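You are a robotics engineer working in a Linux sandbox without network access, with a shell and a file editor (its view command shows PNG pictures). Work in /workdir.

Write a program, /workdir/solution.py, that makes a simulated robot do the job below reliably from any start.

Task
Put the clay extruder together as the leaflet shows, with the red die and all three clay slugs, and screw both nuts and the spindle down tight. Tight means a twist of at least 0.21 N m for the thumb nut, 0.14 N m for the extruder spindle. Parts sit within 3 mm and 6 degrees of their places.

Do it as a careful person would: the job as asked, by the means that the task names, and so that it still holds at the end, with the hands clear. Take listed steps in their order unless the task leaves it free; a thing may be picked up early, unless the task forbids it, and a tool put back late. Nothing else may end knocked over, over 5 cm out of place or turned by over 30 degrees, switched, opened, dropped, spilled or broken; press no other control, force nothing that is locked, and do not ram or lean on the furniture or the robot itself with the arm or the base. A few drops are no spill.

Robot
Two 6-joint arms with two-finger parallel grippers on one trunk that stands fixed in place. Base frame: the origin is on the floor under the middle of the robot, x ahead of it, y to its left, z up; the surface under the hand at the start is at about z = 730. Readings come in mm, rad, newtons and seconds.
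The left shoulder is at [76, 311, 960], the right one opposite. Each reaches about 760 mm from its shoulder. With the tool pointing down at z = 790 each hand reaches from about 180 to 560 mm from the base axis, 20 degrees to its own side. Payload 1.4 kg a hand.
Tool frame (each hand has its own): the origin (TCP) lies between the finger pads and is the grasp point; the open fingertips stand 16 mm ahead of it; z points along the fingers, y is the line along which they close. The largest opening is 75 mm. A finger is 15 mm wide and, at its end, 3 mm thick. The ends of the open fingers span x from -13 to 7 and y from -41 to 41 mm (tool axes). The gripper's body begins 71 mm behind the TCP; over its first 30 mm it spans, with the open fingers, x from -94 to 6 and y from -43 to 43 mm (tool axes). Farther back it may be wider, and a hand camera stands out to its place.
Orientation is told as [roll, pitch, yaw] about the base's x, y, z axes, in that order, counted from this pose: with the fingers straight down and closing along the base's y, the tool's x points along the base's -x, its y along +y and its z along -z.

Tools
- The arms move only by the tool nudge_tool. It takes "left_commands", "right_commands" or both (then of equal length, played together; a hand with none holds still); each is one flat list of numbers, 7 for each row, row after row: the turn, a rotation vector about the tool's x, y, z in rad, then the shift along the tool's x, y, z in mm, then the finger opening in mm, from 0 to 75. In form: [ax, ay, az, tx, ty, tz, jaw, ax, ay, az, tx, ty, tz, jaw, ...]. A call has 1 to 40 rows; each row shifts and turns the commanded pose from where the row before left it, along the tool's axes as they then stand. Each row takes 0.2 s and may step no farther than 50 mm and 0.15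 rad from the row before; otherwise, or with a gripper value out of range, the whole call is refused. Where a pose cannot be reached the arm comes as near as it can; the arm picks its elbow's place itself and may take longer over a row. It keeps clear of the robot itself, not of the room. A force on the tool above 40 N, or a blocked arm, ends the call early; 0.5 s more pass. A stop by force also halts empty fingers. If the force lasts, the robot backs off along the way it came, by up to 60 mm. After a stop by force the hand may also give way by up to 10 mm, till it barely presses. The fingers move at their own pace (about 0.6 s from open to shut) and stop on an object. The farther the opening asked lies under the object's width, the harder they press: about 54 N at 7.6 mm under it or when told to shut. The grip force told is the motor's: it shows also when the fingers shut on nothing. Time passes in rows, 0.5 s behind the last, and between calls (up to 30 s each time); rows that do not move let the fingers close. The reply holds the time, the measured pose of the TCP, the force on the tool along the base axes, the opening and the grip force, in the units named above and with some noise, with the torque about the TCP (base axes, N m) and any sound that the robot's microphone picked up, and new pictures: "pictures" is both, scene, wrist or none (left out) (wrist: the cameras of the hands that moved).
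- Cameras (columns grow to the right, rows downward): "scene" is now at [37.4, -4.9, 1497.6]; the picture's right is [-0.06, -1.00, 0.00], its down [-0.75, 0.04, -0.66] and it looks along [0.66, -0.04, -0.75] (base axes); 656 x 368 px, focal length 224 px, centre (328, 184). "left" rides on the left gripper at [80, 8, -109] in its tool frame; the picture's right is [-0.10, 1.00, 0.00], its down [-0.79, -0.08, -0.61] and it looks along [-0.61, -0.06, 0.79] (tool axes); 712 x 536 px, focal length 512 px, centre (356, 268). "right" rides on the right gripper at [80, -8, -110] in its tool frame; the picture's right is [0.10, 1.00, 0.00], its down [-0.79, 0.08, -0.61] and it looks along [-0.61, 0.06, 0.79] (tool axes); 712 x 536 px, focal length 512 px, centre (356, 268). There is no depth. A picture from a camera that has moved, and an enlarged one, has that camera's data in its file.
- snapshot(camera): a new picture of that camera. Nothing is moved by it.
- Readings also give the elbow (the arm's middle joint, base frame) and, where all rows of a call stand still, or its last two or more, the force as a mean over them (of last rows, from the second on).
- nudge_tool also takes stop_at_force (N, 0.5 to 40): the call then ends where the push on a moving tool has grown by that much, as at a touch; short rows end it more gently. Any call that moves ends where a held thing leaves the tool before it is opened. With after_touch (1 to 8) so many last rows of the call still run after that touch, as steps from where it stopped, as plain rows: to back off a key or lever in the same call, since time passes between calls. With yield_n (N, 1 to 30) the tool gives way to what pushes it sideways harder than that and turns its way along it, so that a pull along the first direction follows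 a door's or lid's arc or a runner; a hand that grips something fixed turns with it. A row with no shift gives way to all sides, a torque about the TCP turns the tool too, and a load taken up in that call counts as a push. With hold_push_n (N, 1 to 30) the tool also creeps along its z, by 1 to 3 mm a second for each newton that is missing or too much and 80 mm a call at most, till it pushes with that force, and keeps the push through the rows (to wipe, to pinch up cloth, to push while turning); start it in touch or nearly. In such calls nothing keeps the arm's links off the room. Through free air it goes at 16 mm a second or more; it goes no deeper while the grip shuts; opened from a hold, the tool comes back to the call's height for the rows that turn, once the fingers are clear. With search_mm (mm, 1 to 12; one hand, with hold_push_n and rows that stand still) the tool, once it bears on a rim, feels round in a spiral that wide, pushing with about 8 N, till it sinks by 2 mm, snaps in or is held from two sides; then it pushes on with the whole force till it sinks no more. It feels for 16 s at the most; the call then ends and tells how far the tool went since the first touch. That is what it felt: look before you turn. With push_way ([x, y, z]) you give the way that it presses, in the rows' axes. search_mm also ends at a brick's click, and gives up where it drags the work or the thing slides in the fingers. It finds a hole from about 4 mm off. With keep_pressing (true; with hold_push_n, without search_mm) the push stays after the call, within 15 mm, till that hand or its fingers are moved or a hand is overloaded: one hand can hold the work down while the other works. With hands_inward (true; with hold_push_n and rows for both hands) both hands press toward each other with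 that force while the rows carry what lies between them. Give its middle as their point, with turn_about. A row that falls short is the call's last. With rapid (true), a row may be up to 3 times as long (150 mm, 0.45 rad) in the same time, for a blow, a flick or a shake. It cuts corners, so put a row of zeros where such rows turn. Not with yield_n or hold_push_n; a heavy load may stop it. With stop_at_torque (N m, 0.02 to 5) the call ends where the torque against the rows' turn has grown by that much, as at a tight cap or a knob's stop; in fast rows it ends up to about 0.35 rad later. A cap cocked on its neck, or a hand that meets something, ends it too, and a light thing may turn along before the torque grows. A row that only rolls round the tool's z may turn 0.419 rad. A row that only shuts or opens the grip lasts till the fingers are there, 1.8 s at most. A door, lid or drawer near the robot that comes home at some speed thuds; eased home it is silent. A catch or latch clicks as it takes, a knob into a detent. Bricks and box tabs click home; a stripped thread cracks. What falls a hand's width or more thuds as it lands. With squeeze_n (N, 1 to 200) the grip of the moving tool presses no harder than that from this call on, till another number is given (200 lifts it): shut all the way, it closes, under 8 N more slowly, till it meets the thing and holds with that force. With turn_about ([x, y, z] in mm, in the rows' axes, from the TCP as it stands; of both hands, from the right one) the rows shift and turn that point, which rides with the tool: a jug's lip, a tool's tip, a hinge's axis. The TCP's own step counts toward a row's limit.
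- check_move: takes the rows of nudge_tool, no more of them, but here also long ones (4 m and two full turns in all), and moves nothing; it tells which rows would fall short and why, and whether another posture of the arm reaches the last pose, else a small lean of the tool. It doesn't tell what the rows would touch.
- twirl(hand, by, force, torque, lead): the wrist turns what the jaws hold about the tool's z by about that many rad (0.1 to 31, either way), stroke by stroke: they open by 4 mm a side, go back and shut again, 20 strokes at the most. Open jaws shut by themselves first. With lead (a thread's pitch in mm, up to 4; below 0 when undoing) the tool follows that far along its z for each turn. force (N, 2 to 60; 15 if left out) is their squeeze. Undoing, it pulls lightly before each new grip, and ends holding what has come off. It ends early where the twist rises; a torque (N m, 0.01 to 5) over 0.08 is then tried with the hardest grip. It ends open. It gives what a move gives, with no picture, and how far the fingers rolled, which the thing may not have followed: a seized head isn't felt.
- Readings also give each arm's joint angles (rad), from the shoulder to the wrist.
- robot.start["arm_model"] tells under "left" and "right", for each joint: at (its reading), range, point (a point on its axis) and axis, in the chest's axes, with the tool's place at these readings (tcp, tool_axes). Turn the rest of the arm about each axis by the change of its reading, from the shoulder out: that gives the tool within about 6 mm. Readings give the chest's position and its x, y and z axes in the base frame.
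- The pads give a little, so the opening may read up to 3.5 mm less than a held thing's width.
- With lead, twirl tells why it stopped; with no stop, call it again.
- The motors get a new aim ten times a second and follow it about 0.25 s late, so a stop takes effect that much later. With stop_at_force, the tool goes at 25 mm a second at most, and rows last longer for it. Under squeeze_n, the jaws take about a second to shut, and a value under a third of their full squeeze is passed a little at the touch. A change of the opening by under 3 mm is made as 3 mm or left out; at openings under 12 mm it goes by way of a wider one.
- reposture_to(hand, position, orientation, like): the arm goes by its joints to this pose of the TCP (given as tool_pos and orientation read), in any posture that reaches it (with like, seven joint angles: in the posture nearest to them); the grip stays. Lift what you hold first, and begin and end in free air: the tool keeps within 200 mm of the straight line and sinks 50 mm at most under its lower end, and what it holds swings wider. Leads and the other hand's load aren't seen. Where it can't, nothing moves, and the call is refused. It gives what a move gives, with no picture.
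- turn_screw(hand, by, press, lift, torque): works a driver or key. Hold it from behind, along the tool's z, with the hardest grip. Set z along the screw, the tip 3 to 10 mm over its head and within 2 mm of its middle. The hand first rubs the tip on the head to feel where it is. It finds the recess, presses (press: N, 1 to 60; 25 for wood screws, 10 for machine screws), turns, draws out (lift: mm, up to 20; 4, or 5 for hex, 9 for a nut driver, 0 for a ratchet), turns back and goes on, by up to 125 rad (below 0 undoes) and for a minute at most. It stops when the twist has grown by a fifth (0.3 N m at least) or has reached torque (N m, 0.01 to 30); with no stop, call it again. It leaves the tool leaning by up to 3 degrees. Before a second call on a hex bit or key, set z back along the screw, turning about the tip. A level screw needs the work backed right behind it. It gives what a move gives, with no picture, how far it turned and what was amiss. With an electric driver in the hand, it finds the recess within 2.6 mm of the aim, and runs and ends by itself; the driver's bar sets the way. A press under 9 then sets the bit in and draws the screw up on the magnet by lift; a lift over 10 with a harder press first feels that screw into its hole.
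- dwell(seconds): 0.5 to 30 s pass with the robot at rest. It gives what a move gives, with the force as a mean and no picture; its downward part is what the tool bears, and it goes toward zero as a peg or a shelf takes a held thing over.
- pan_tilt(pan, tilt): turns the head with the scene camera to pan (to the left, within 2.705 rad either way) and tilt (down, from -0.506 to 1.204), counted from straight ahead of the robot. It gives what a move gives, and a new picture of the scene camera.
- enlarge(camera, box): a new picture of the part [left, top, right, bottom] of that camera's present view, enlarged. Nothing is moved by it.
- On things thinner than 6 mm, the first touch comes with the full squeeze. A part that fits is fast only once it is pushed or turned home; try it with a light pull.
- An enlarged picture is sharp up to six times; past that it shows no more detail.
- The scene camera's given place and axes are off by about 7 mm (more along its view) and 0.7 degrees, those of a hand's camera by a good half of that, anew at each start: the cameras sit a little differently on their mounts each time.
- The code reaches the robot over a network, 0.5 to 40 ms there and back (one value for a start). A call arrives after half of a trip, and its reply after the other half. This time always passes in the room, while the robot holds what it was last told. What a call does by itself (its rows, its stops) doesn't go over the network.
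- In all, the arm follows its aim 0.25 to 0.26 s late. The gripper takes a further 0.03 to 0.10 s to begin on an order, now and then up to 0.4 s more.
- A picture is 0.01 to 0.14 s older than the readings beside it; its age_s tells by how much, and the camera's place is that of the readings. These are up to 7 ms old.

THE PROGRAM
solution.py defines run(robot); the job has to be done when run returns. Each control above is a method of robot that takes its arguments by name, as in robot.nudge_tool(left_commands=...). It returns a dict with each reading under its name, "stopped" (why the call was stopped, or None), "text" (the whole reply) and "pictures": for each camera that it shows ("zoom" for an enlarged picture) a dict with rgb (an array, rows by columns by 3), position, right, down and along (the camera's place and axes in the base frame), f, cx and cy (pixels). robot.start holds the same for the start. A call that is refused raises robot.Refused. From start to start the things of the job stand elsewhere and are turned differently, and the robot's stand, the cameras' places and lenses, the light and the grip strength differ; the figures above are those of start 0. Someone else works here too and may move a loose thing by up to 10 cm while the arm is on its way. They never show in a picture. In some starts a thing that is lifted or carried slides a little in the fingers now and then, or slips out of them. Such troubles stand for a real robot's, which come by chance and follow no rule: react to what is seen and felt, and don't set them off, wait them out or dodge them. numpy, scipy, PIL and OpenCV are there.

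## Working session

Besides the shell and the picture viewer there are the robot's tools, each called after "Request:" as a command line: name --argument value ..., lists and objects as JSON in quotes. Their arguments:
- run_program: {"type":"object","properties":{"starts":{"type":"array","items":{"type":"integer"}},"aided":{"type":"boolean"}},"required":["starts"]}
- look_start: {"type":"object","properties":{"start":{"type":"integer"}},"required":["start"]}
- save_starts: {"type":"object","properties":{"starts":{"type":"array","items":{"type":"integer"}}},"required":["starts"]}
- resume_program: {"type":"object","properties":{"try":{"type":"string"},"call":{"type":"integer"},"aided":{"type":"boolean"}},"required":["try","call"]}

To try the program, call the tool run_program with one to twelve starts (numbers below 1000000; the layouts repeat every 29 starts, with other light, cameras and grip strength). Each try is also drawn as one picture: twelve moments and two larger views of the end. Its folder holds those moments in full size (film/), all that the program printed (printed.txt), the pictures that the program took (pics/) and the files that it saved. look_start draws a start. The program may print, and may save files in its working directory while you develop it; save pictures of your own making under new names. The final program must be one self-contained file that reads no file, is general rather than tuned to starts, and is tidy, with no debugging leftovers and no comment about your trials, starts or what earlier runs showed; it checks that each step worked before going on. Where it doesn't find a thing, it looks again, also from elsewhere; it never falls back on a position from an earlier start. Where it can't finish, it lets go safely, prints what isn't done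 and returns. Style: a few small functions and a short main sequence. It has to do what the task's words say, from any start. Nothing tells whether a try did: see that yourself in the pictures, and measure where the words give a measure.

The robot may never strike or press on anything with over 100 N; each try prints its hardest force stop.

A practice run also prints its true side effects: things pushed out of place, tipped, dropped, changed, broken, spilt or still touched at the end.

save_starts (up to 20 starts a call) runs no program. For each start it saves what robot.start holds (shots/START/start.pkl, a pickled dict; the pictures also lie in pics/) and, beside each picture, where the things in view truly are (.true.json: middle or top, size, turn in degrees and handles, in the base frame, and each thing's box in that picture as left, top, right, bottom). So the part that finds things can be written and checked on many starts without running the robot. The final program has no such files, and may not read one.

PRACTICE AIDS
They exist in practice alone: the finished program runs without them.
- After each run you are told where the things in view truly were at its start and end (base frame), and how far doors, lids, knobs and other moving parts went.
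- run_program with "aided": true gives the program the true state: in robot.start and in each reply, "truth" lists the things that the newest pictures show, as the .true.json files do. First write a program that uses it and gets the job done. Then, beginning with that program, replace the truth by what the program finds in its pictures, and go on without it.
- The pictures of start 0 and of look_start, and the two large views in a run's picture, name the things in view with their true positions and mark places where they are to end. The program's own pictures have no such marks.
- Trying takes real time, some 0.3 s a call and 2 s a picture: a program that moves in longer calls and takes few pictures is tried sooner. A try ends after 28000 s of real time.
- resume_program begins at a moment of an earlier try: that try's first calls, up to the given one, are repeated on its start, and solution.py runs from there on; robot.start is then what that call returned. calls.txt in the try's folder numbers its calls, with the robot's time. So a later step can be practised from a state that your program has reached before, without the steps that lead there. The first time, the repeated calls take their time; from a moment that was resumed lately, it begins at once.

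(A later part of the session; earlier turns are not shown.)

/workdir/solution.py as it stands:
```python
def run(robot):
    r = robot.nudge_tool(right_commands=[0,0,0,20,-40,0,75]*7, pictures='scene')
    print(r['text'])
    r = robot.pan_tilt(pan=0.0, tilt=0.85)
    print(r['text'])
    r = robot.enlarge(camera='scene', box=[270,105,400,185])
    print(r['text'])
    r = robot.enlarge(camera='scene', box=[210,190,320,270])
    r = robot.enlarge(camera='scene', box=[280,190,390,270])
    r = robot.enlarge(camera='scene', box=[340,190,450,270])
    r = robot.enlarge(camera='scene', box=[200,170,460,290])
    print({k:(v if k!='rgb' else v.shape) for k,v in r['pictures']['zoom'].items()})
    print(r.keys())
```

View /workdir/runs/003_start0/film.png

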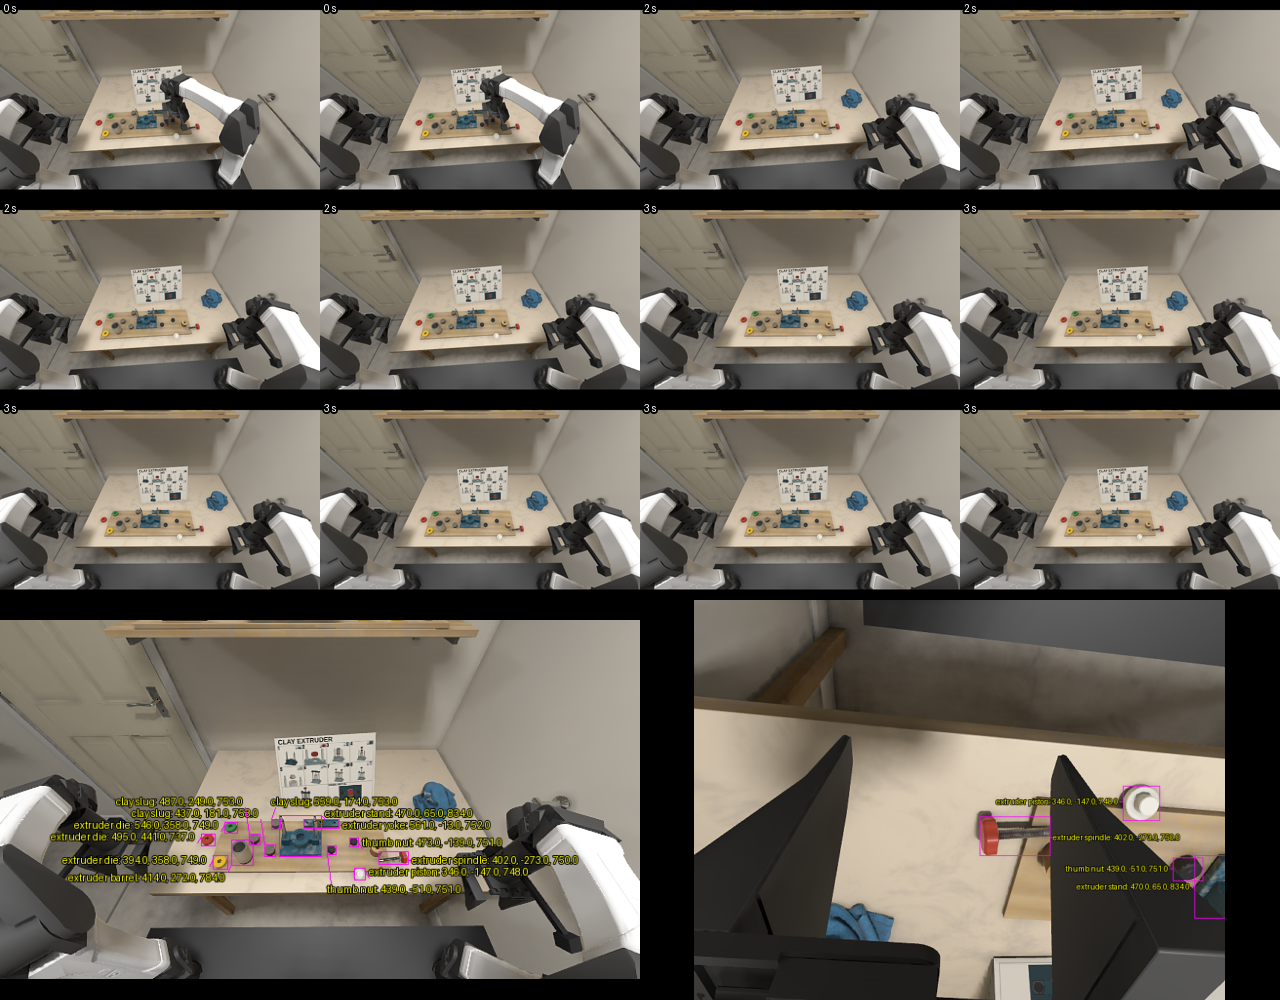

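View /workdir/runs/003_start0/pics/003_zoom.png

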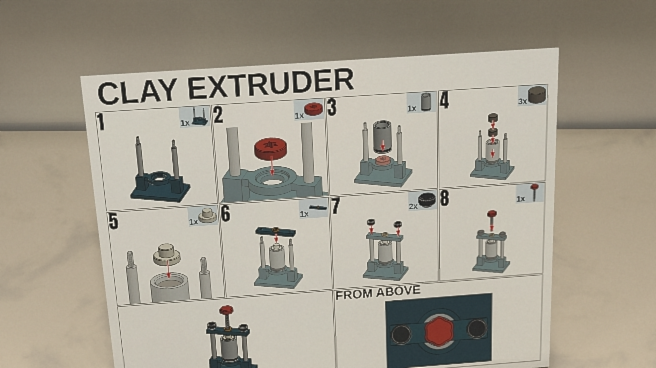

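```bash
cd /workdir; cat > tools/mont.py <<'E'
import sys,cv2,numpy as np
# mont.py out cols scale files...
out,cols,sc=sys.argv[1],int(sys.argv[2]),float(sys.argv[3])
ims=[cv2.imread(f) for f in sys.argv[4:]]
ims=[cv2.resize(i,None,fx=sc,fy=sc,interpolation=cv2.INTER_AREA if sc<1 else cv2.INTER_CUBIC) for i in ims]
h=max(i.shape[0] for i in ims);w=max(i.shape[1] for i in ims)
rows=(len(ims)+cols-1)//cols
M=np.zeros((rows*h,cols*w,3),np.uint8)
for k,(i,f) in enumerate(zip(ims,sys.argv[4:])):
    y,x=k//cols*h,k%cols*w
    M[y:y+i.shape[0],x:x+i.shape[1]]=i
    cv2.putText(M,f[-26:],(x+2,y+12),0,0.4,(0,255,255),1)
cv2.imwrite(out,M)
E
python3 tools/mont.py /tmp/m.png 2 1 runs/003_start0/pics/00[4-7]_zoom.png
```

```text
(no output)
```

View /tmp/m.png

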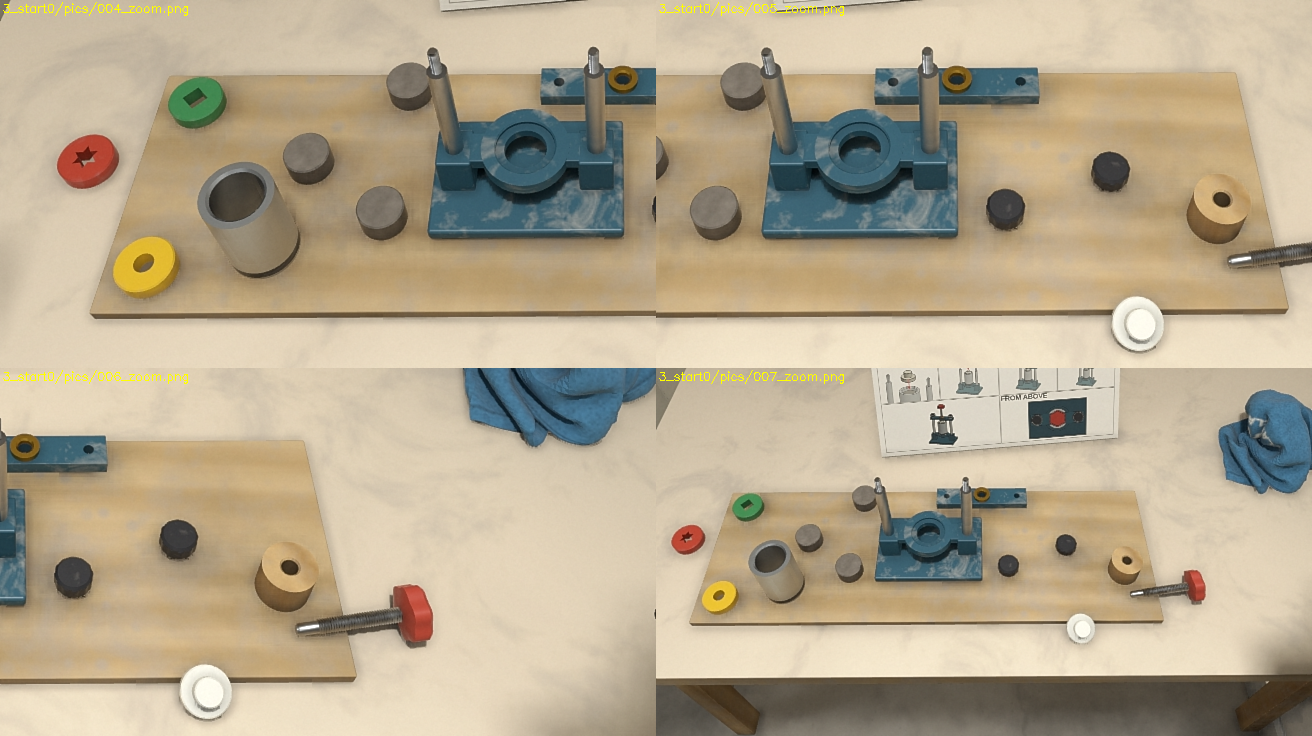

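```bash
cd /workdir; cat > tools/allscenes.py <<'E'
import json,cv2,numpy as np,sys
def crop(s):
    im=cv2.imread(f'shots/{s}/pics/000_scene.png')
    t=json.load(open(f'shots/{s}/pics/000_scene.true.json'))['things']
    b=[x for x in t if 'stand' in x['name']][0]['box']
    cx,cy=(b[0]+b[2])//2,(b[1]+b[3])//2
    im=cv2.copyMakeBorder(im,200,200,200,200,0)
    c=im[cy+200-110:cy+200+70,cx+200-190:cx+200+190].copy()
    cv2.putText(c,str(s),(2,14),0,0.5,(0,0,255),2)
    return c
ims=[crop(s) for s in range(29)]+[np.zeros((180,380,3),np.uint8)]*3
M=np.vstack([np.hstack(ims[i*4:i*4+4]) for i in range(8)])
cv2.imwrite('/tmp/m.png',M)
sz={}
for s in range(29):
  for c in ['scene','left','right']:
    for x in json.load(open(f'shots/{s}/pics/000_{c}.true.json'))['things']:
        sz.setdefault(x['name'],set()).add(tuple(x['size']))
print(sz)
E
python3 tools/allscenes.py
```

```text
{'extruder stand': {(156.0, 104.0, 184.0)}, 'extruder die': {(46.0, 46.0, 14.0)}, 'extruder barrel': {(55.0, 55.0, 84.0)}, 'clay slug': {(38.0, 38.0, 22.0)}, 'extruder piston': {(39.0, 39.0, 23.0)}, 'extruder yoke': {(144.0, 30.0, 20.0)}, 'thumb nut': {(30.0, 30.0, 19.0)}, 'extruder spindle': {(46.0, 46.0, 101.0)}, 'extruder board': {(660.0, 220.0, 46.0)}, 'leaflet': {(420.0, 193.0, 265.0)}}
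```

View /tmp/m.png

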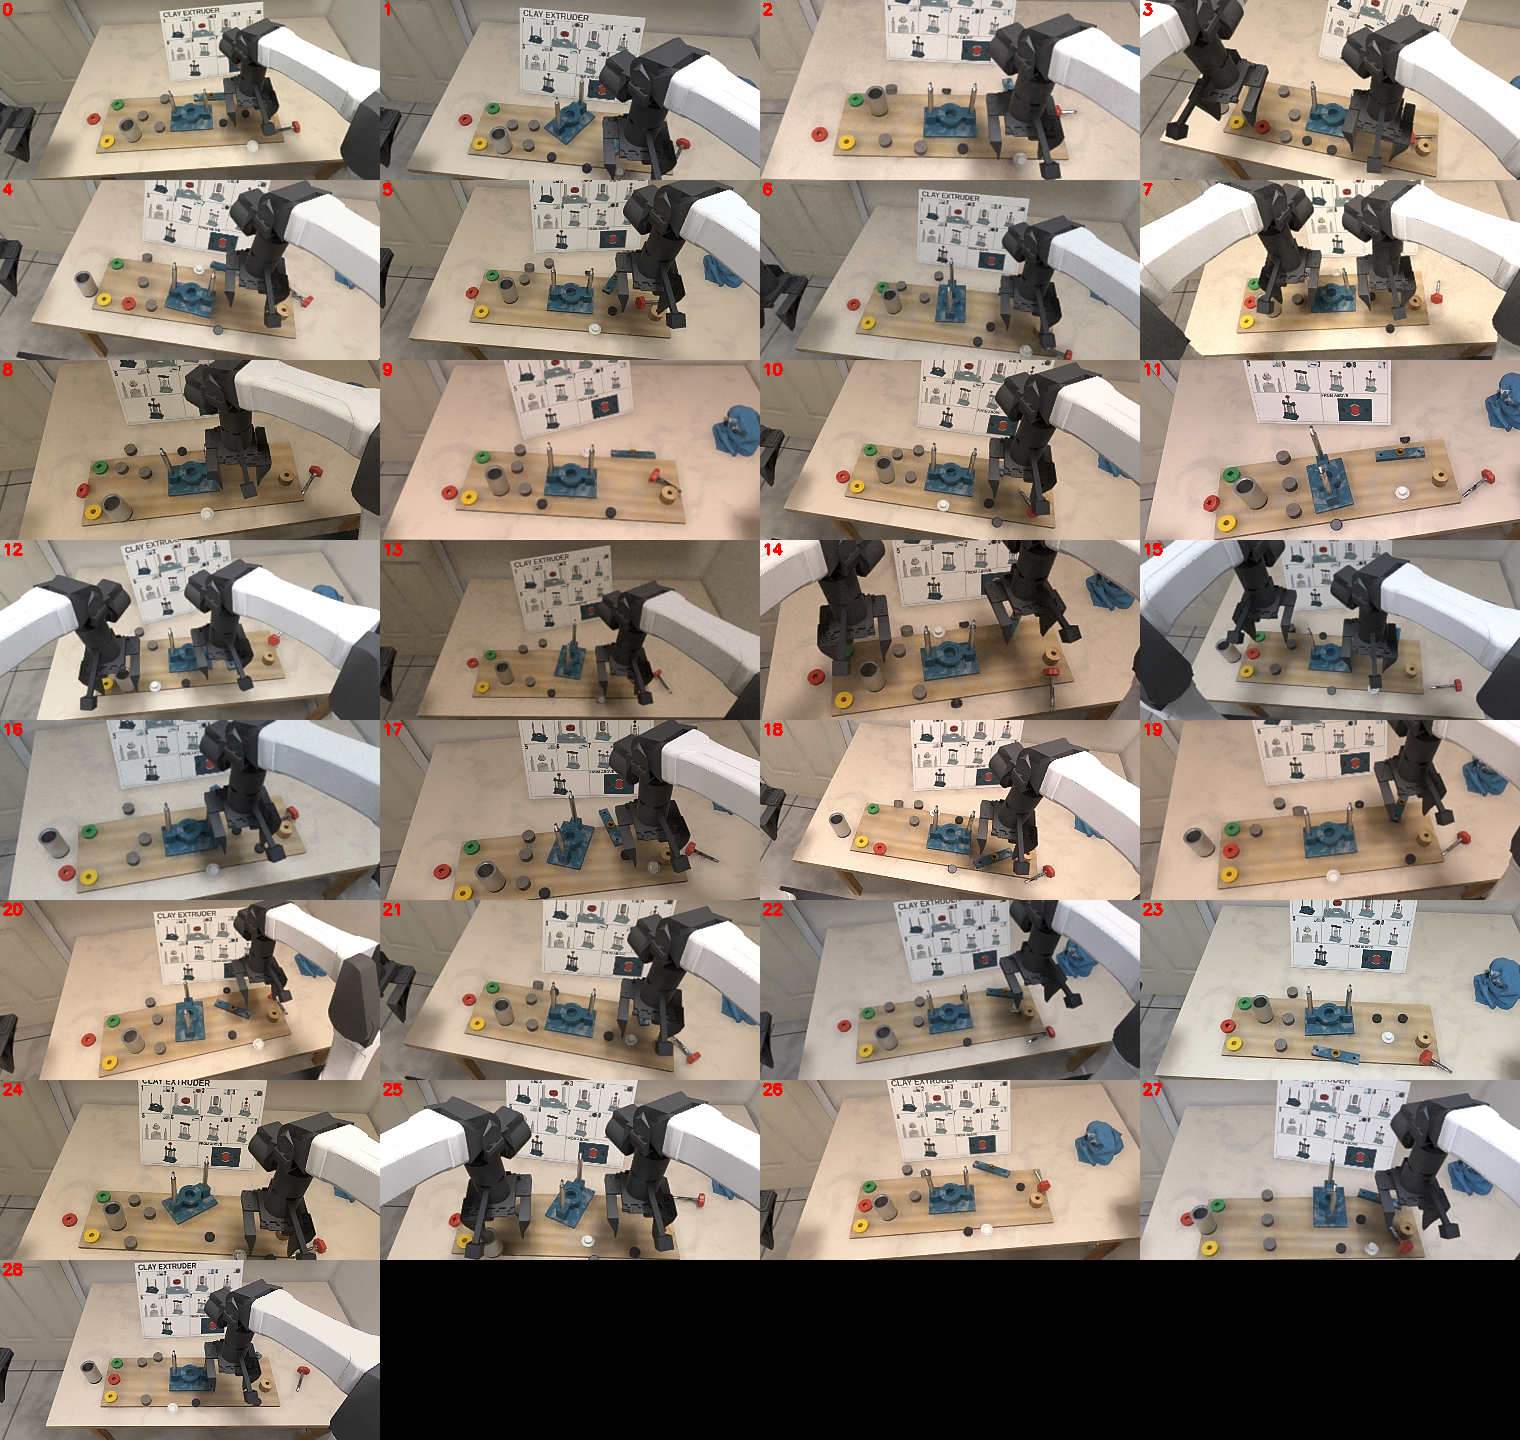

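```bash
cd /workdir; python3 -c "
import pickle,numpy as np
np.set_printoptions(suppress=True,precision=3,linewidth=200)
from scipy.spatial.transform import Rotation as Rot
def fk(m,q):
    R=np.eye(3);p=np.zeros(3)
    pts=[];ax=[]
    for a,o,d in zip(np.array(m['axis']),np.array(m['point']),np.array(q)-m['at']):
        pts.append(R@o+p);ax.append(R@a)
        if np.linalg.norm(a)<.5: continue
        r=Rot.from_rotvec(a/np.linalg.norm(a)*d).as_matrix()
        p=p+R@(o-r@o);R=R@r
    return R@np.array(m['tcp'])+p,R@np.array(m['tool_axes']).T,np.array(pts),np.array(ax)
for s in [0,1,7,9]:
    st=pickle.load(open(f'shots/{s}/start.pkl','rb'))
    for h in ['left','right']:
        m=st['arm_model'][h]
        p,R,pts,ax=fk(m,[0,0,0,np.pi/2,np.pi/2,np.pi/2,0])
        print(s,h,p,R.round(3).ravel(),pts.round(1).ravel())
print(ax)
m=pickle.load(open(f'shots/0/start.pkl','rb'))['arm_model']['right']
print(fk(m,[-0.482, -0.346, 0.0, 2.108, 1.375, 1.571, -0.483])[:2])
"

```

```text
0 left [280.999 299.991  83.711] [-1.  0. -0.  0.  1. -0.  0. -0. -1.] [ 60.  300.  -40.9  80.  300.   -0.   80.  300.   -0.   80.  300.  264.  325.  300.  324.  364.5 300.  250.  325.  300.  214.7]
0 right [ 280.962 -300.016   83.66 ] [-1.  0. -0.  0.  1.  0.  0.  0. -1.] [  60.  -300.   -40.9   80.  -300.     0.    80.  -300.     0.    80.  -300.   264.   325.  -300.   324.   364.5 -300.1  250.   325.  -300.   214.7]
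1 left [280.964 300.012  83.701] [-1. -0. -0. -0.  1.  0.  0.  0. -1.] [ 60.  300.  -40.9  80.  299.9   0.   80.  299.9   0.   79.9 300.  264.  325.  299.9 324.  364.5 300.  250.  325.  300.  214.7]
1 right [ 281.052 -300.035   83.701] [-1.  0.  0.  0.  1.  0. -0.  0. -1.] [  60.  -300.   -40.9   80.  -300.    -0.    80.  -300.     0.    80.  -300.   264.   325.  -300.   324.1  364.5 -300.   250.   325.  -300.   214.8]
7 left [281.013 299.961  83.654] [-1. -0. -0. -0.  1.  0.  0.  0. -1.] [ 60.  300.  -40.9  80.  299.9   0.   80.  299.9   0.   80.  300.  264.  325.  300.  324.  364.5 300.  250.  325.  300.  214.7]
7 right [ 280.973 -299.999   83.708] [-1. -0. -0. -0.  1. -0.  0. -0. -1.] [  60.  -300.   -40.9   80.  -300.     0.    80.  -300.     0.    80.1 -300.   264.   325.1 -300.   324.   364.5 -300.   250.   325.  -300.1  214.7]
9 left [280.979 299.957  83.671] [-1.  0. -0.  0.  1. -0.  0. -0. -1.] [ 60.  300.  -40.9  80.  300.    0.   80.  300.    0.   80.  300.  264.  325.  300.  324.  364.5 300.  250.  325.  300.  214.7]
9 right [ 280.96  -300.012   83.708] [-1.  0.  0.  0.  1. -0. -0. -0. -1.] [  60.  -300.   -40.9   80.  -299.9   -0.    80.  -299.9   -0.    80.  -300.   264.   325.  -299.9  324.   364.5 -300.   250.   325.  -300.   214.7]
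[[ 0.  0.  1.]
 [-0.  1.  0.]
 [ 0.  0.  0.]
 [-0.  1.  0.]
 [-0.  1.  0.]
 [-1.  0. -0.]
 [ 0. -0. -1.]]
(array([ 178.591, -385.169,   20.19 ]), array([[-1.   , -0.001,  0.004],
       [-0.001,  1.   , -0.002],
       [-0.004, -0.002, -1.   ]]))
```

```bash
cd /workdir; mkdir -p src; cat > src/dev0.py <<'E'
import numpy as np, pickle, time
from scipy.spatial.transform import Rotation as Rot
np.set_printoptions(suppress=True,precision=2,linewidth=200)
DOWN=np.diag([-1.,1,-1])
def pose_of(r,h):
    T=np.eye(4);T[:3,:3]=Rot.from_euler('xyz',r[h+'_orientation']).as_matrix()@DOWN;T[:3,3]=r[h+'_tool_pos'];return T
def mk(p,yaw=0,pitch=0,roll=0):
    T=np.eye(4);T[:3,:3]=Rot.from_euler('xyz',[roll,-pitch,yaw],degrees=True).as_matrix()@DOWN;T[:3,3]=p;return T
def rows(A,B,jaw,step=40,ang=0.14):
    rv=Rot.from_matrix(A[:3,:3].T@B[:3,:3]).as_rotvec();d=B[:3,3]-A[:3,3]
    n=int(max(1,np.ceil(np.linalg.norm(d)/step),np.ceil(np.linalg.norm(rv)/ang)))
    out=[];R=A[:3,:3]
    for i in range(n):
        out+=list(rv/n)+list(R.T@d/n)+[jaw]
        R=R@Rot.from_rotvec(rv/n).as_matrix()
    return [float(v) for v in out]
LOG=[]
class Bot:
    def __init__(s,robot):
        s.robot=robot;s.r=robot.start;s.cmd={h:pose_of(s.r,h) for h in('left','right')};s.jaw={h:s.r[h+'_opening'] for h in s.cmd}
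    def call(s,name,**k):
        t=time.time();r=getattr(s.robot,name)(**k)
        LOG.append((name,k,{a:(b if a!='pictures' else {c:{x:y for x,y in p.items() if x!='rgb'} for c,p in b.items()}) for a,b in r.items()},time.time()-t))
        if 'left_tool_pos' in r: s.r=r
        return r
    def move(s,h,T,jaw=None,step=40,**k):
        if jaw is not None: s.jaw[h]=jaw
        r=s.call('nudge_tool',**{h+'_commands':rows(s.cmd[h],T,s.jaw[h],step)},**k)
        s.cmd[h]=T.copy()
        M=pose_of(r,h)
        print(h,'t',r['clock'],'to',T[:3,3],'err',M[:3,3]-T[:3,3],np.degrees(Rot.from_matrix(M[:3,:3]@T[:3,:3].T).as_rotvec()),'F',r[h+'_wrist_force'],r[h+'_wrist_torque'],r[h+'_opening'],r['stopped'],'%.1fs'%LOG[-1][3])
        return r
    def save(s): pickle.dump(LOG,open('log.pkl','wb'))
E
cat src/dev0.py > solution.py; cat >> solution.py <<'E'
def run(robot):
    b=Bot(robot)
    b.move('right',mk([180,-385,980]))
    for i in range(3): b.move('right',mk([180,-385,980]))
    for i in range(6): b.move('right',mk([181+i,-385,980]))
    for i in range(6): b.move('right',mk([186,-385,981+i]))
    b.call('pan_tilt',pan=0,tilt=0.85)
    for box in ([272,118,332,152],[322,116,382,150],[274,145,334,179],[324,143,384,177]):
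        b.call('enlarge',camera='scene',box=box)
    for box in ([200,195,309,256],[270,190,379,251],[340,205,449,266]):
        b.call('enlarge',camera='scene',box=box)
    for p,yaw,pitch in [([400,300,900],0,0),([440,300,860],0,0),([470,410,800],0,0),([440,180,830],0,0),([440,180,990],-20,10),([470,80,980],-30,15),([380,70,900],-10,25),([360,100,820],-20,45),([400,200,850],-70,30),([430,230,950],-80,10)]:
        b.move('left',mk(p,yaw,pitch),pictures='wrist')
    b.move('left',mk([257,467,982]))
    for p,yaw,pitch in [([350,-250,900],0,0),([400,-270,820],0,0),([350,-147,800],0,0),([440,-80,810],0,0),([470,-139,800],20,10),([540,-50,850],10,25),([480,-100,900],40,20),([360,-20,840],30,45)]:
        b.move('right',mk(p,yaw,pitch),pictures='wrist')
    for j in (60,45,30,15,0):
        b.move('right',mk([360,-20,840],30,45),jaw=j,pictures='wrist')
    print(b.r['text'])
    b.save()
E
```

```text
(no output)
```

Request:
run_program --starts '[0]' --aided true

```text
start 0: the program ran to its end; ended at 46 s after 48 calls; force stops 0; side effects: none; picture: runs/004_start0/film.png
truly, at the start (base frame, mm): extruder stand middle [470.0, 65.0, 834.0], turned -90.0 degrees; extruder die middle [495.0, 441.0, 737.0], turned -55.0 degrees; extruder barrel middle [414.0, 272.0, 784.0], turned -76.0 degrees; clay slug middle [437.0, 181.0, 753.0], turned 84.0 degrees; clay slug middle [559.0, 174.0, 753.0], turned -71.0 degrees; clay slug middle [487.0, 249.0, 753.0], turned -36.0 degrees; extruder piston middle [346.0, -147.0, 748.0], turned -51.0 degrees; extruder yoke middle [561.0, -13.0, 752.0], turned 90.0 degrees; thumb nut middle [439.0, -51.0, 751.0], turned -133.0 degrees; thumb nut middle [473.0, -139.0, 751.0], turned -46.0 degrees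; extruder spindle middle [402.0, -273.0, 750.0], turned 97.0 degrees; extruder die middle [394.0, 358.0, 749.0], turned -90.0 degrees; extruder board middle [470.0, 65.0, 753.0], turned -90.0 degrees; extruder die middle [546.0, 358.0, 749.0], turned -90.0 degrees
truly, at the end (base frame, mm): extruder stand middle [470.0, 65.0, 834.0], turned -90.0 degrees; extruder die middle [495.0, 441.0, 737.0], turned -55.0 degrees; extruder barrel middle [413.0, 255.0, 784.0], turned -109.0 degrees; clay slug middle [437.0, 181.0, 753.0], turned 84.0 degrees; clay slug middle [559.0, 174.0, 753.0], turned -71.0 degrees; clay slug middle [487.0, 249.0, 753.0], turned -36.0 degrees; extruder piston middle [346.0, -147.0, 748.0], turned -51.0 degrees; extruder yoke middle [561.0, -13.0, 752.0], turned 90.0 degrees; thumb nut middle [439.0, -51.0, 751.0], turned -133.0 degrees; thumb nut middle [473.0, -139.0, 751.0], turned -46.0 degrees; extruder spindle middle [402.0, -273.0, 750.0], turned 97.0 degrees; extruder board middle [470.0, 65.0, 753.0], turned -90.0 degrees; extruder die middle [394.0, 358.0, 749.0], turned -90.0 degrees; extruder die middle [546.0, 358.0, 749.0], turned -90.0 degrees; leaflet middle [775.0, -40.0, 863.0], turned -84.0 degrees
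.] err [-1.   0.9  0. ] [ 0.17 -0.11  0.11] F [-1.5, -1.0, -0.7] [0.01, 0.0, -0.03] 75.0 None 2.8s
right t 33.5 to [ 400. -270.  820.] err [-0.2  1.6  0.5] [ 0.23 -0.   -0.11] F [-1.8, -0.7, 0.6] [0.0, 0.02, -0.04] 75.0 None 2.2s
right t 34.8 to [ 350. -147.  800.] err [0.4 2.3 0.2] [0.29 0.11 0.11] F [0.4, -0.1, -0.3] [-0.01, 0.04, -0.01] 75.0 None 2.7s
right t 35.9 to [440. -80. 810.] err [0.3 1.5 0.5] [0.29 0.   0.11] F [-1.8, -2.3, 0.3] [0.01, 0.0, -0.01] 75.0 None 2.3s
right t 37.0 to [ 470. -139.  800.] err [ 0.1  1.1 -1.1] [-0.08 -0.12 -0.37] F [1.3, 0.9, -0.3] [-0.01, 0.01, -0.01] 75.0 None 2.5s
right t 38.5 to [540. -50. 850.] err [-1.3  0.8  1.2] [0.26 0.01 0.21] F [-3.0, -0.8, 0.1] [-0.01, -0.06, -0.01] 75.0 None 2.3s
right t 39.8 to [ 480. -100.  900.] err [-1.   0.1 -0.7] [ 0.14 -0.17 -0.24] F [2.3, 1.0, 0.6] [-0.04, -0.02, 0.01] 75.0 None 2.9s
right t 41.2 to [360. -20. 840.] err [-3.2 -1.   2.2] [-0.18  0.32 -0.03] F [0.2, 0.3, 0.2] [0.01, 0.02, 0.03] 75.0 None 2.7s
right t 42.1 to [360. -20. 840.] err [-3.5 -1.2  2.4] [0.07 0.13 0.14] F [0.0, 0.5, -0.2] [-0.04, 0.03, -0.01] 60.1 None 2.2s
right t 42.8 to [360. -20. 840.] err [-3.8 -1.4  2.6] [0.01 0.23 0.14] F [0.0, 0.3, -0.1] [-0.01, 0.02, 0.03] 44.9 None 1.7s
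right t 43.7 to [360. -20. 840.] err [-3.2 -1.2  3.1] [0.1  0.15 0.07] F [-0.3, -0.3, -0.2] [0.02, -0.03, -0.04] 30.0 None 2.1s
right t 44.7 to [360. -20. 840.] err [-3.3 -1.1  3.1] [0.07 0.13 0.14] F [-0.4, 0.3, -0.4] [0.02, 0.01, 0.0] 15.0 None 1.9s
right t 45.6 to [360. -20. 840.] err [-3.4 -1.   3.1] [0.07 0.13 0.14] F [0.7, 0.2, 0.1] [0.01, 0.01, -0.01] 0.0 None 2.1s
clock: 45.6
left_tool_pos: [258.7, 468.3, 981.9]
left_orientation: [-0.002, 0.0, -0.002]
left_wrist_force: [0.7, 0.1, 0.2]
left_mean force: [-0.5, -0.44, 0.15]
left_wrist_torque: [0.0, 0.0, -0.02]
left_opening: 75.0
left_finger_force: 0.0
left_joint angles: [-0.607, 0.089, 0.0, 1.726, 1.328, 1.569, -0.607]
left_elbow: [96.0, 325.0, 1222.9]
right_tool_pos: [356.6, -21.0, 843.1]
right_orientation: [0.003, -0.784, 0.524]
right_wrist_force: [0.7, 0.2, 0.1]
right_mean force: [0.1, 0.08, -0.28]
right_wrist_torque: [0.01, 0.01, -0.01]
right_opening: 0.0
right_finger_force: 41.4
right_joint angles: [0.813, 0.255, 0.0, 2.297, -0.173, 1.77, 0.208]
right_elbow: [119.0, -237.0, 1216.0]
right joints allow a turn about the tool's z of: [1.92, -2.269]
chest position: [-0.0, 0.0, 960.0]
chest axes: [[1.0, 0.0, 0.0], [0.0, 1.0, 0.0], [0.0, 0.0, 1.0]]
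head pan, tilt: [-0.002, 0.852]
```

```bash
cd /workdir; head -28 runs/004_start0/printed.txt; ls runs/004_start0/ runs/004_start0/pics | grep -v json | tr '\n' ' '; P=runs/004_start0/pics; python3 tools/mont.py /tmp/m.png 2 1 $(ls $P/*zoom.png | head -4)
```

```text
right t 2.2 to [ 180. -385.  980.] err [0.4 0.4 0.1] [-0.23 -0.11 -0.  ] F [1.5, -0.6, -0.5] [-0.03, -0.02, -0.02] 75.0 None 2.5s
right t 2.9 to [ 180. -385.  980.] err [0.2 0.  0.1] [-0.29 -0.11 -0.11] F [0.0, -1.4, -0.5] [0.0, 0.02, 0.06] 75.0 None 0.8s
right t 3.6 to [ 180. -385.  980.] err [0.2 0.  0.1] [-0.29 -0.11 -0.11] F [0.5, -0.3, 0.0] [-0.03, 0.02, 0.01] 75.0 None 0.8s
right t 4.3 to [ 180. -385.  980.] err [0.2 0.  0. ] [-0.29 -0.11 -0.11] F [-0.1, -0.8, -0.8] [-0.01, 0.0, 0.0] 75.0 None 0.7s
right t 5.0 to [ 181. -385.  980.] err [-0.4  0.5  0. ] [-0.23 -0.11 -0.  ] F [0.0, 0.1, -0.5] [-0.01, 0.03, 0.01] 75.0 None 0.7s
right t 5.8 to [ 182. -385.  980.] err [-0.8 -0.1  0.4] [-0.17  0.11  0.  ] F [-1.4, 0.5, -0.1] [-0.05, 0.03, 0.01] 75.0 None 1.2s
right t 6.6 to [ 183. -385.  980.] err [-1.1 -0.5  0.2] [-0.11  0.11  0.  ] F [-0.3, 1.1, -0.3] [-0.05, 0.01, 0.02] 75.0 None 0.7s
right t 7.3 to [ 184. -385.  980.] err [-1.6  0.3  0.3] [-0.11  0.11  0.  ] F [-0.4, 0.0, -0.4] [-0.02, 0.04, 0.0] 75.0 None 0.7s
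right t 8.0 to [ 185. -385.  980.] err [-1.3  0.2  0.1] [-0.11  0.23  0.  ] F [-0.1, 0.0, 0.2] [-0.02, 0.02, 0.02] 75.0 None 0.6s
right t 8.7 to [ 186. -385.  980.] err [-0.8  0.   0.1] [-0.11  0.23  0.  ] F [-0.5, -0.2, -0.2] [0.01, 0.02, 0.01] 75.0 None 1.0s
right t 9.4 to [ 186. -385.  981.] err [-0.7 -0.1 -0.1] [-0.11  0.11  0.  ] F [-0.9, -0.7, 0.3] [-0.02, 0.0, 0.0] 75.0 None 0.8s
right t 10.1 to [ 186. -385.  982.] err [ 0.1 -0.6  0. ] [-0.17  0.   -0.11] F [0.8, 0.7, 0.1] [-0.02, 0.01, -0.01] 75.0 None 0.9s
right t 10.8 to [ 186. -385.  983.] err [ 0.  -0.8 -0.1] [-0.17  0.   -0.11] F [-0.4, 0.0, -0.9] [0.0, -0.04, 0.02] 75.0 None 1.4s
right t 11.6 to [ 186. -385.  984.] err [ 0.1 -1.  -0.1] [-0.17  0.   -0.11] F [-0.3, 0.2, -1.3] [0.01, -0.03, -0.01] 75.0 None 0.9s
right t 12.3 to [ 186. -385.  985.] err [-0.2 -0.2 -0.3] [-0.17  0.11 -0.11] F [-0.1, 0.1, 0.3] [-0.05, 0.07, -0.02] 75.0 None 0.8s
right t 13.0 to [ 186. -385.  986.] err [-0.4 -0.2 -0.6] [-0.11  0.11 -0.11] F [0.5, 0.2, -0.7] [-0.02, 0.03, -0.01] 75.0 None 0.8s
left t 15.9 to [400. 300. 900.] err [-2.   0.   1.1] [-0.11 -0.17 -0.17] F [-2.8, 0.1, -0.6] [-0.03, 0.01, 0.0] 75.0 None 3.0s
left t 16.8 to [440. 300. 860.] err [-1.5  0.5 -0.1] [-0.11 -0.06 -0.11] F [-2.4, 0.2, -0.8] [0.0, 0.02, 0.0] 75.0 None 2.1s
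left t 18.1 to [470. 410. 800.] err [0.1 1.  0.3] [ 0.23 -0.23  0.12] F [-2.4, -0.5, 0.2] [0.03, 0.0, 0.01] 75.0 None 2.4s
left t 19.9 to [440. 180. 830.] err [ 0.3  6.8 -1. ] [ 0.92 -0.51  0.12] F [-1.1, 4.4, 1.8] [-0.38, -0.08, 0.13] 74.8 None 4.1s
left t 21.2 to [440. 180. 990.] err [-0.7  1.7 -1.5] [0.37 0.2  0.17] F [-2.5, 0.6, -1.4] [0.0, -0.01, 0.01] 75.0 None 4.0s
left t 22.3 to [470.  80. 980.] err [-1.9  2.5  0.8] [-0.21 -0.03  0.05] F [1.6, -1.1, 0.4] [0.0, 0.05, 0.01] 75.0 None 2.4s
left t 23.7 to [380.  70. 900.] err [-0.1  1.6 -2.1] [-0.09  0.09 -0.13] F [1.3, -1.7, 0.4] [-0.02, 0.0, 0.0] 75.0 None 2.8s
left t 24.8 to [360. 100. 820.] err [ 1.6 -1.5 -0.5] [-0.24  0.17  0.35] F [0.5, -0.1, 0.9] [0.0, 0.02, -0.05] 75.0 None 2.3s
left t 26.7 to [400. 200. 850.] err [0.6 0.9 0.5] [0.03 0.01 0.16] F [-1.6, 0.2, -0.1] [0.03, -0.03, 0.0] 75.0 None 2.7s
left t 27.9 to [430. 230. 950.] err [ 0.8  0.7 -1.2] [-0.18 -0.15  0.09] F [-1.2, 0.2, -0.9] [-0.03, -0.03, -0.01] 75.0 None 2.7s
left t 30.6 to [257. 467. 982.] err [ 1.6  1.1 -0.3] [-0.17  0.    0.  ] F [-0.6, -1.6, -1.1] [0.01, 0.01, -0.01] 75.0 None 2.8s
right t 32.3 to [ 350. -250.  900.] err [-1.   0.9  0. ] [ 0.17 -0.11  0.11] F [-1.5, -1.0, -0.7] [0.01, 0.0, -0.03] 75.0 None 2.8s
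runs/004_start0/: calls.txt film film.png log.pkl pics printed.txt solution.py  runs/004_start0/pics: 000_left.png 000_right.png 000_scene.png 019_scene.png 020_zoom.png 021_zoom.png 022_zoom.png 023_zoom.png 024_zoom.png 025_zoom.png 026_zoom.png 027_left.png 028_left.png 029_left.png 030_left.png 032_left.png 033_left.png 034_left.png 035_left.png 036_left.png 038_left.png 040_right.png 042_right.png 043_right.png 044_right.png 045_right.png 046_right.png 048_right.png 049_right.png 050_right.png 051_right.png 052_right.png 054_right.png 055_right.png 
```

View /tmp/m.png

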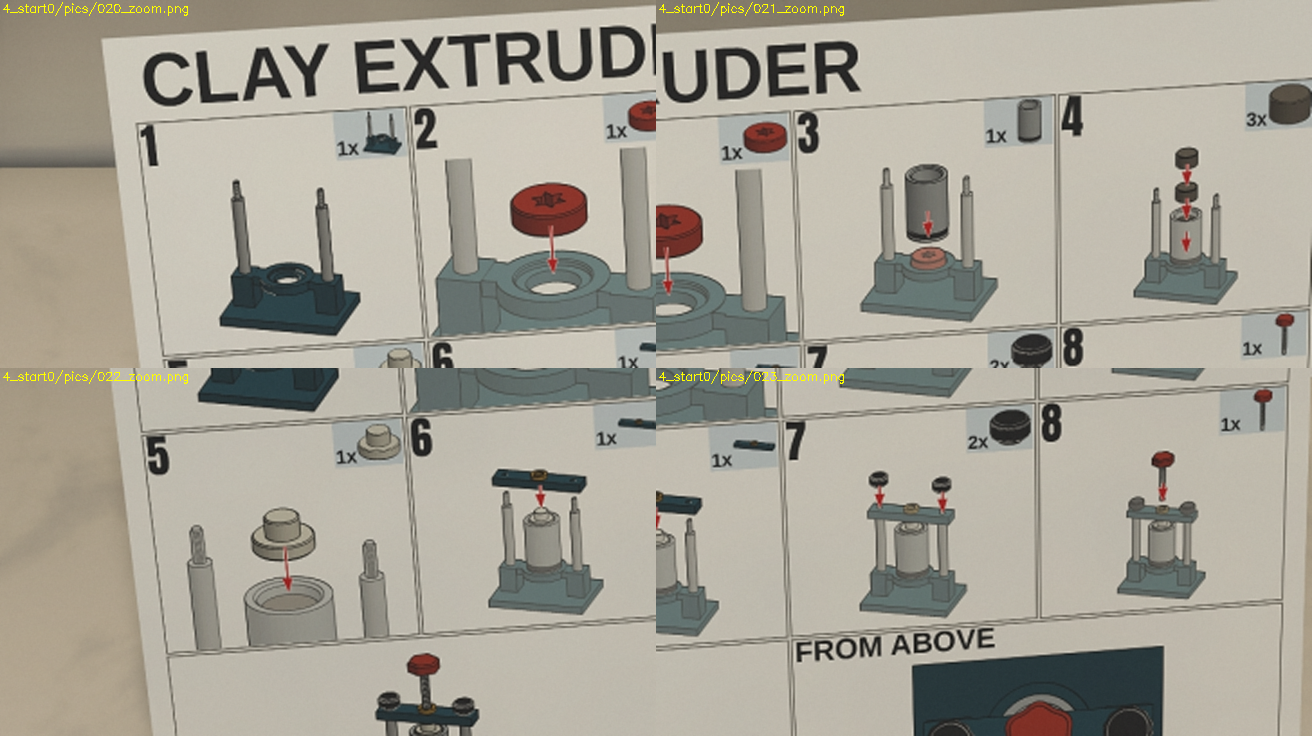

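```bash
cd /workdir; P=runs/004_start0/pics; python3 tools/mont.py /tmp/m.png 2 1 $P/029_left.png $P/033_left.png $P/034_left.png $P/035_left.png;  python3 tools/mont.py /tmp/m2.png 2 1 $P/043_right.png $P/044_right.png $P/045_right.png $P/048_right.png
```

```text
(no output)
```

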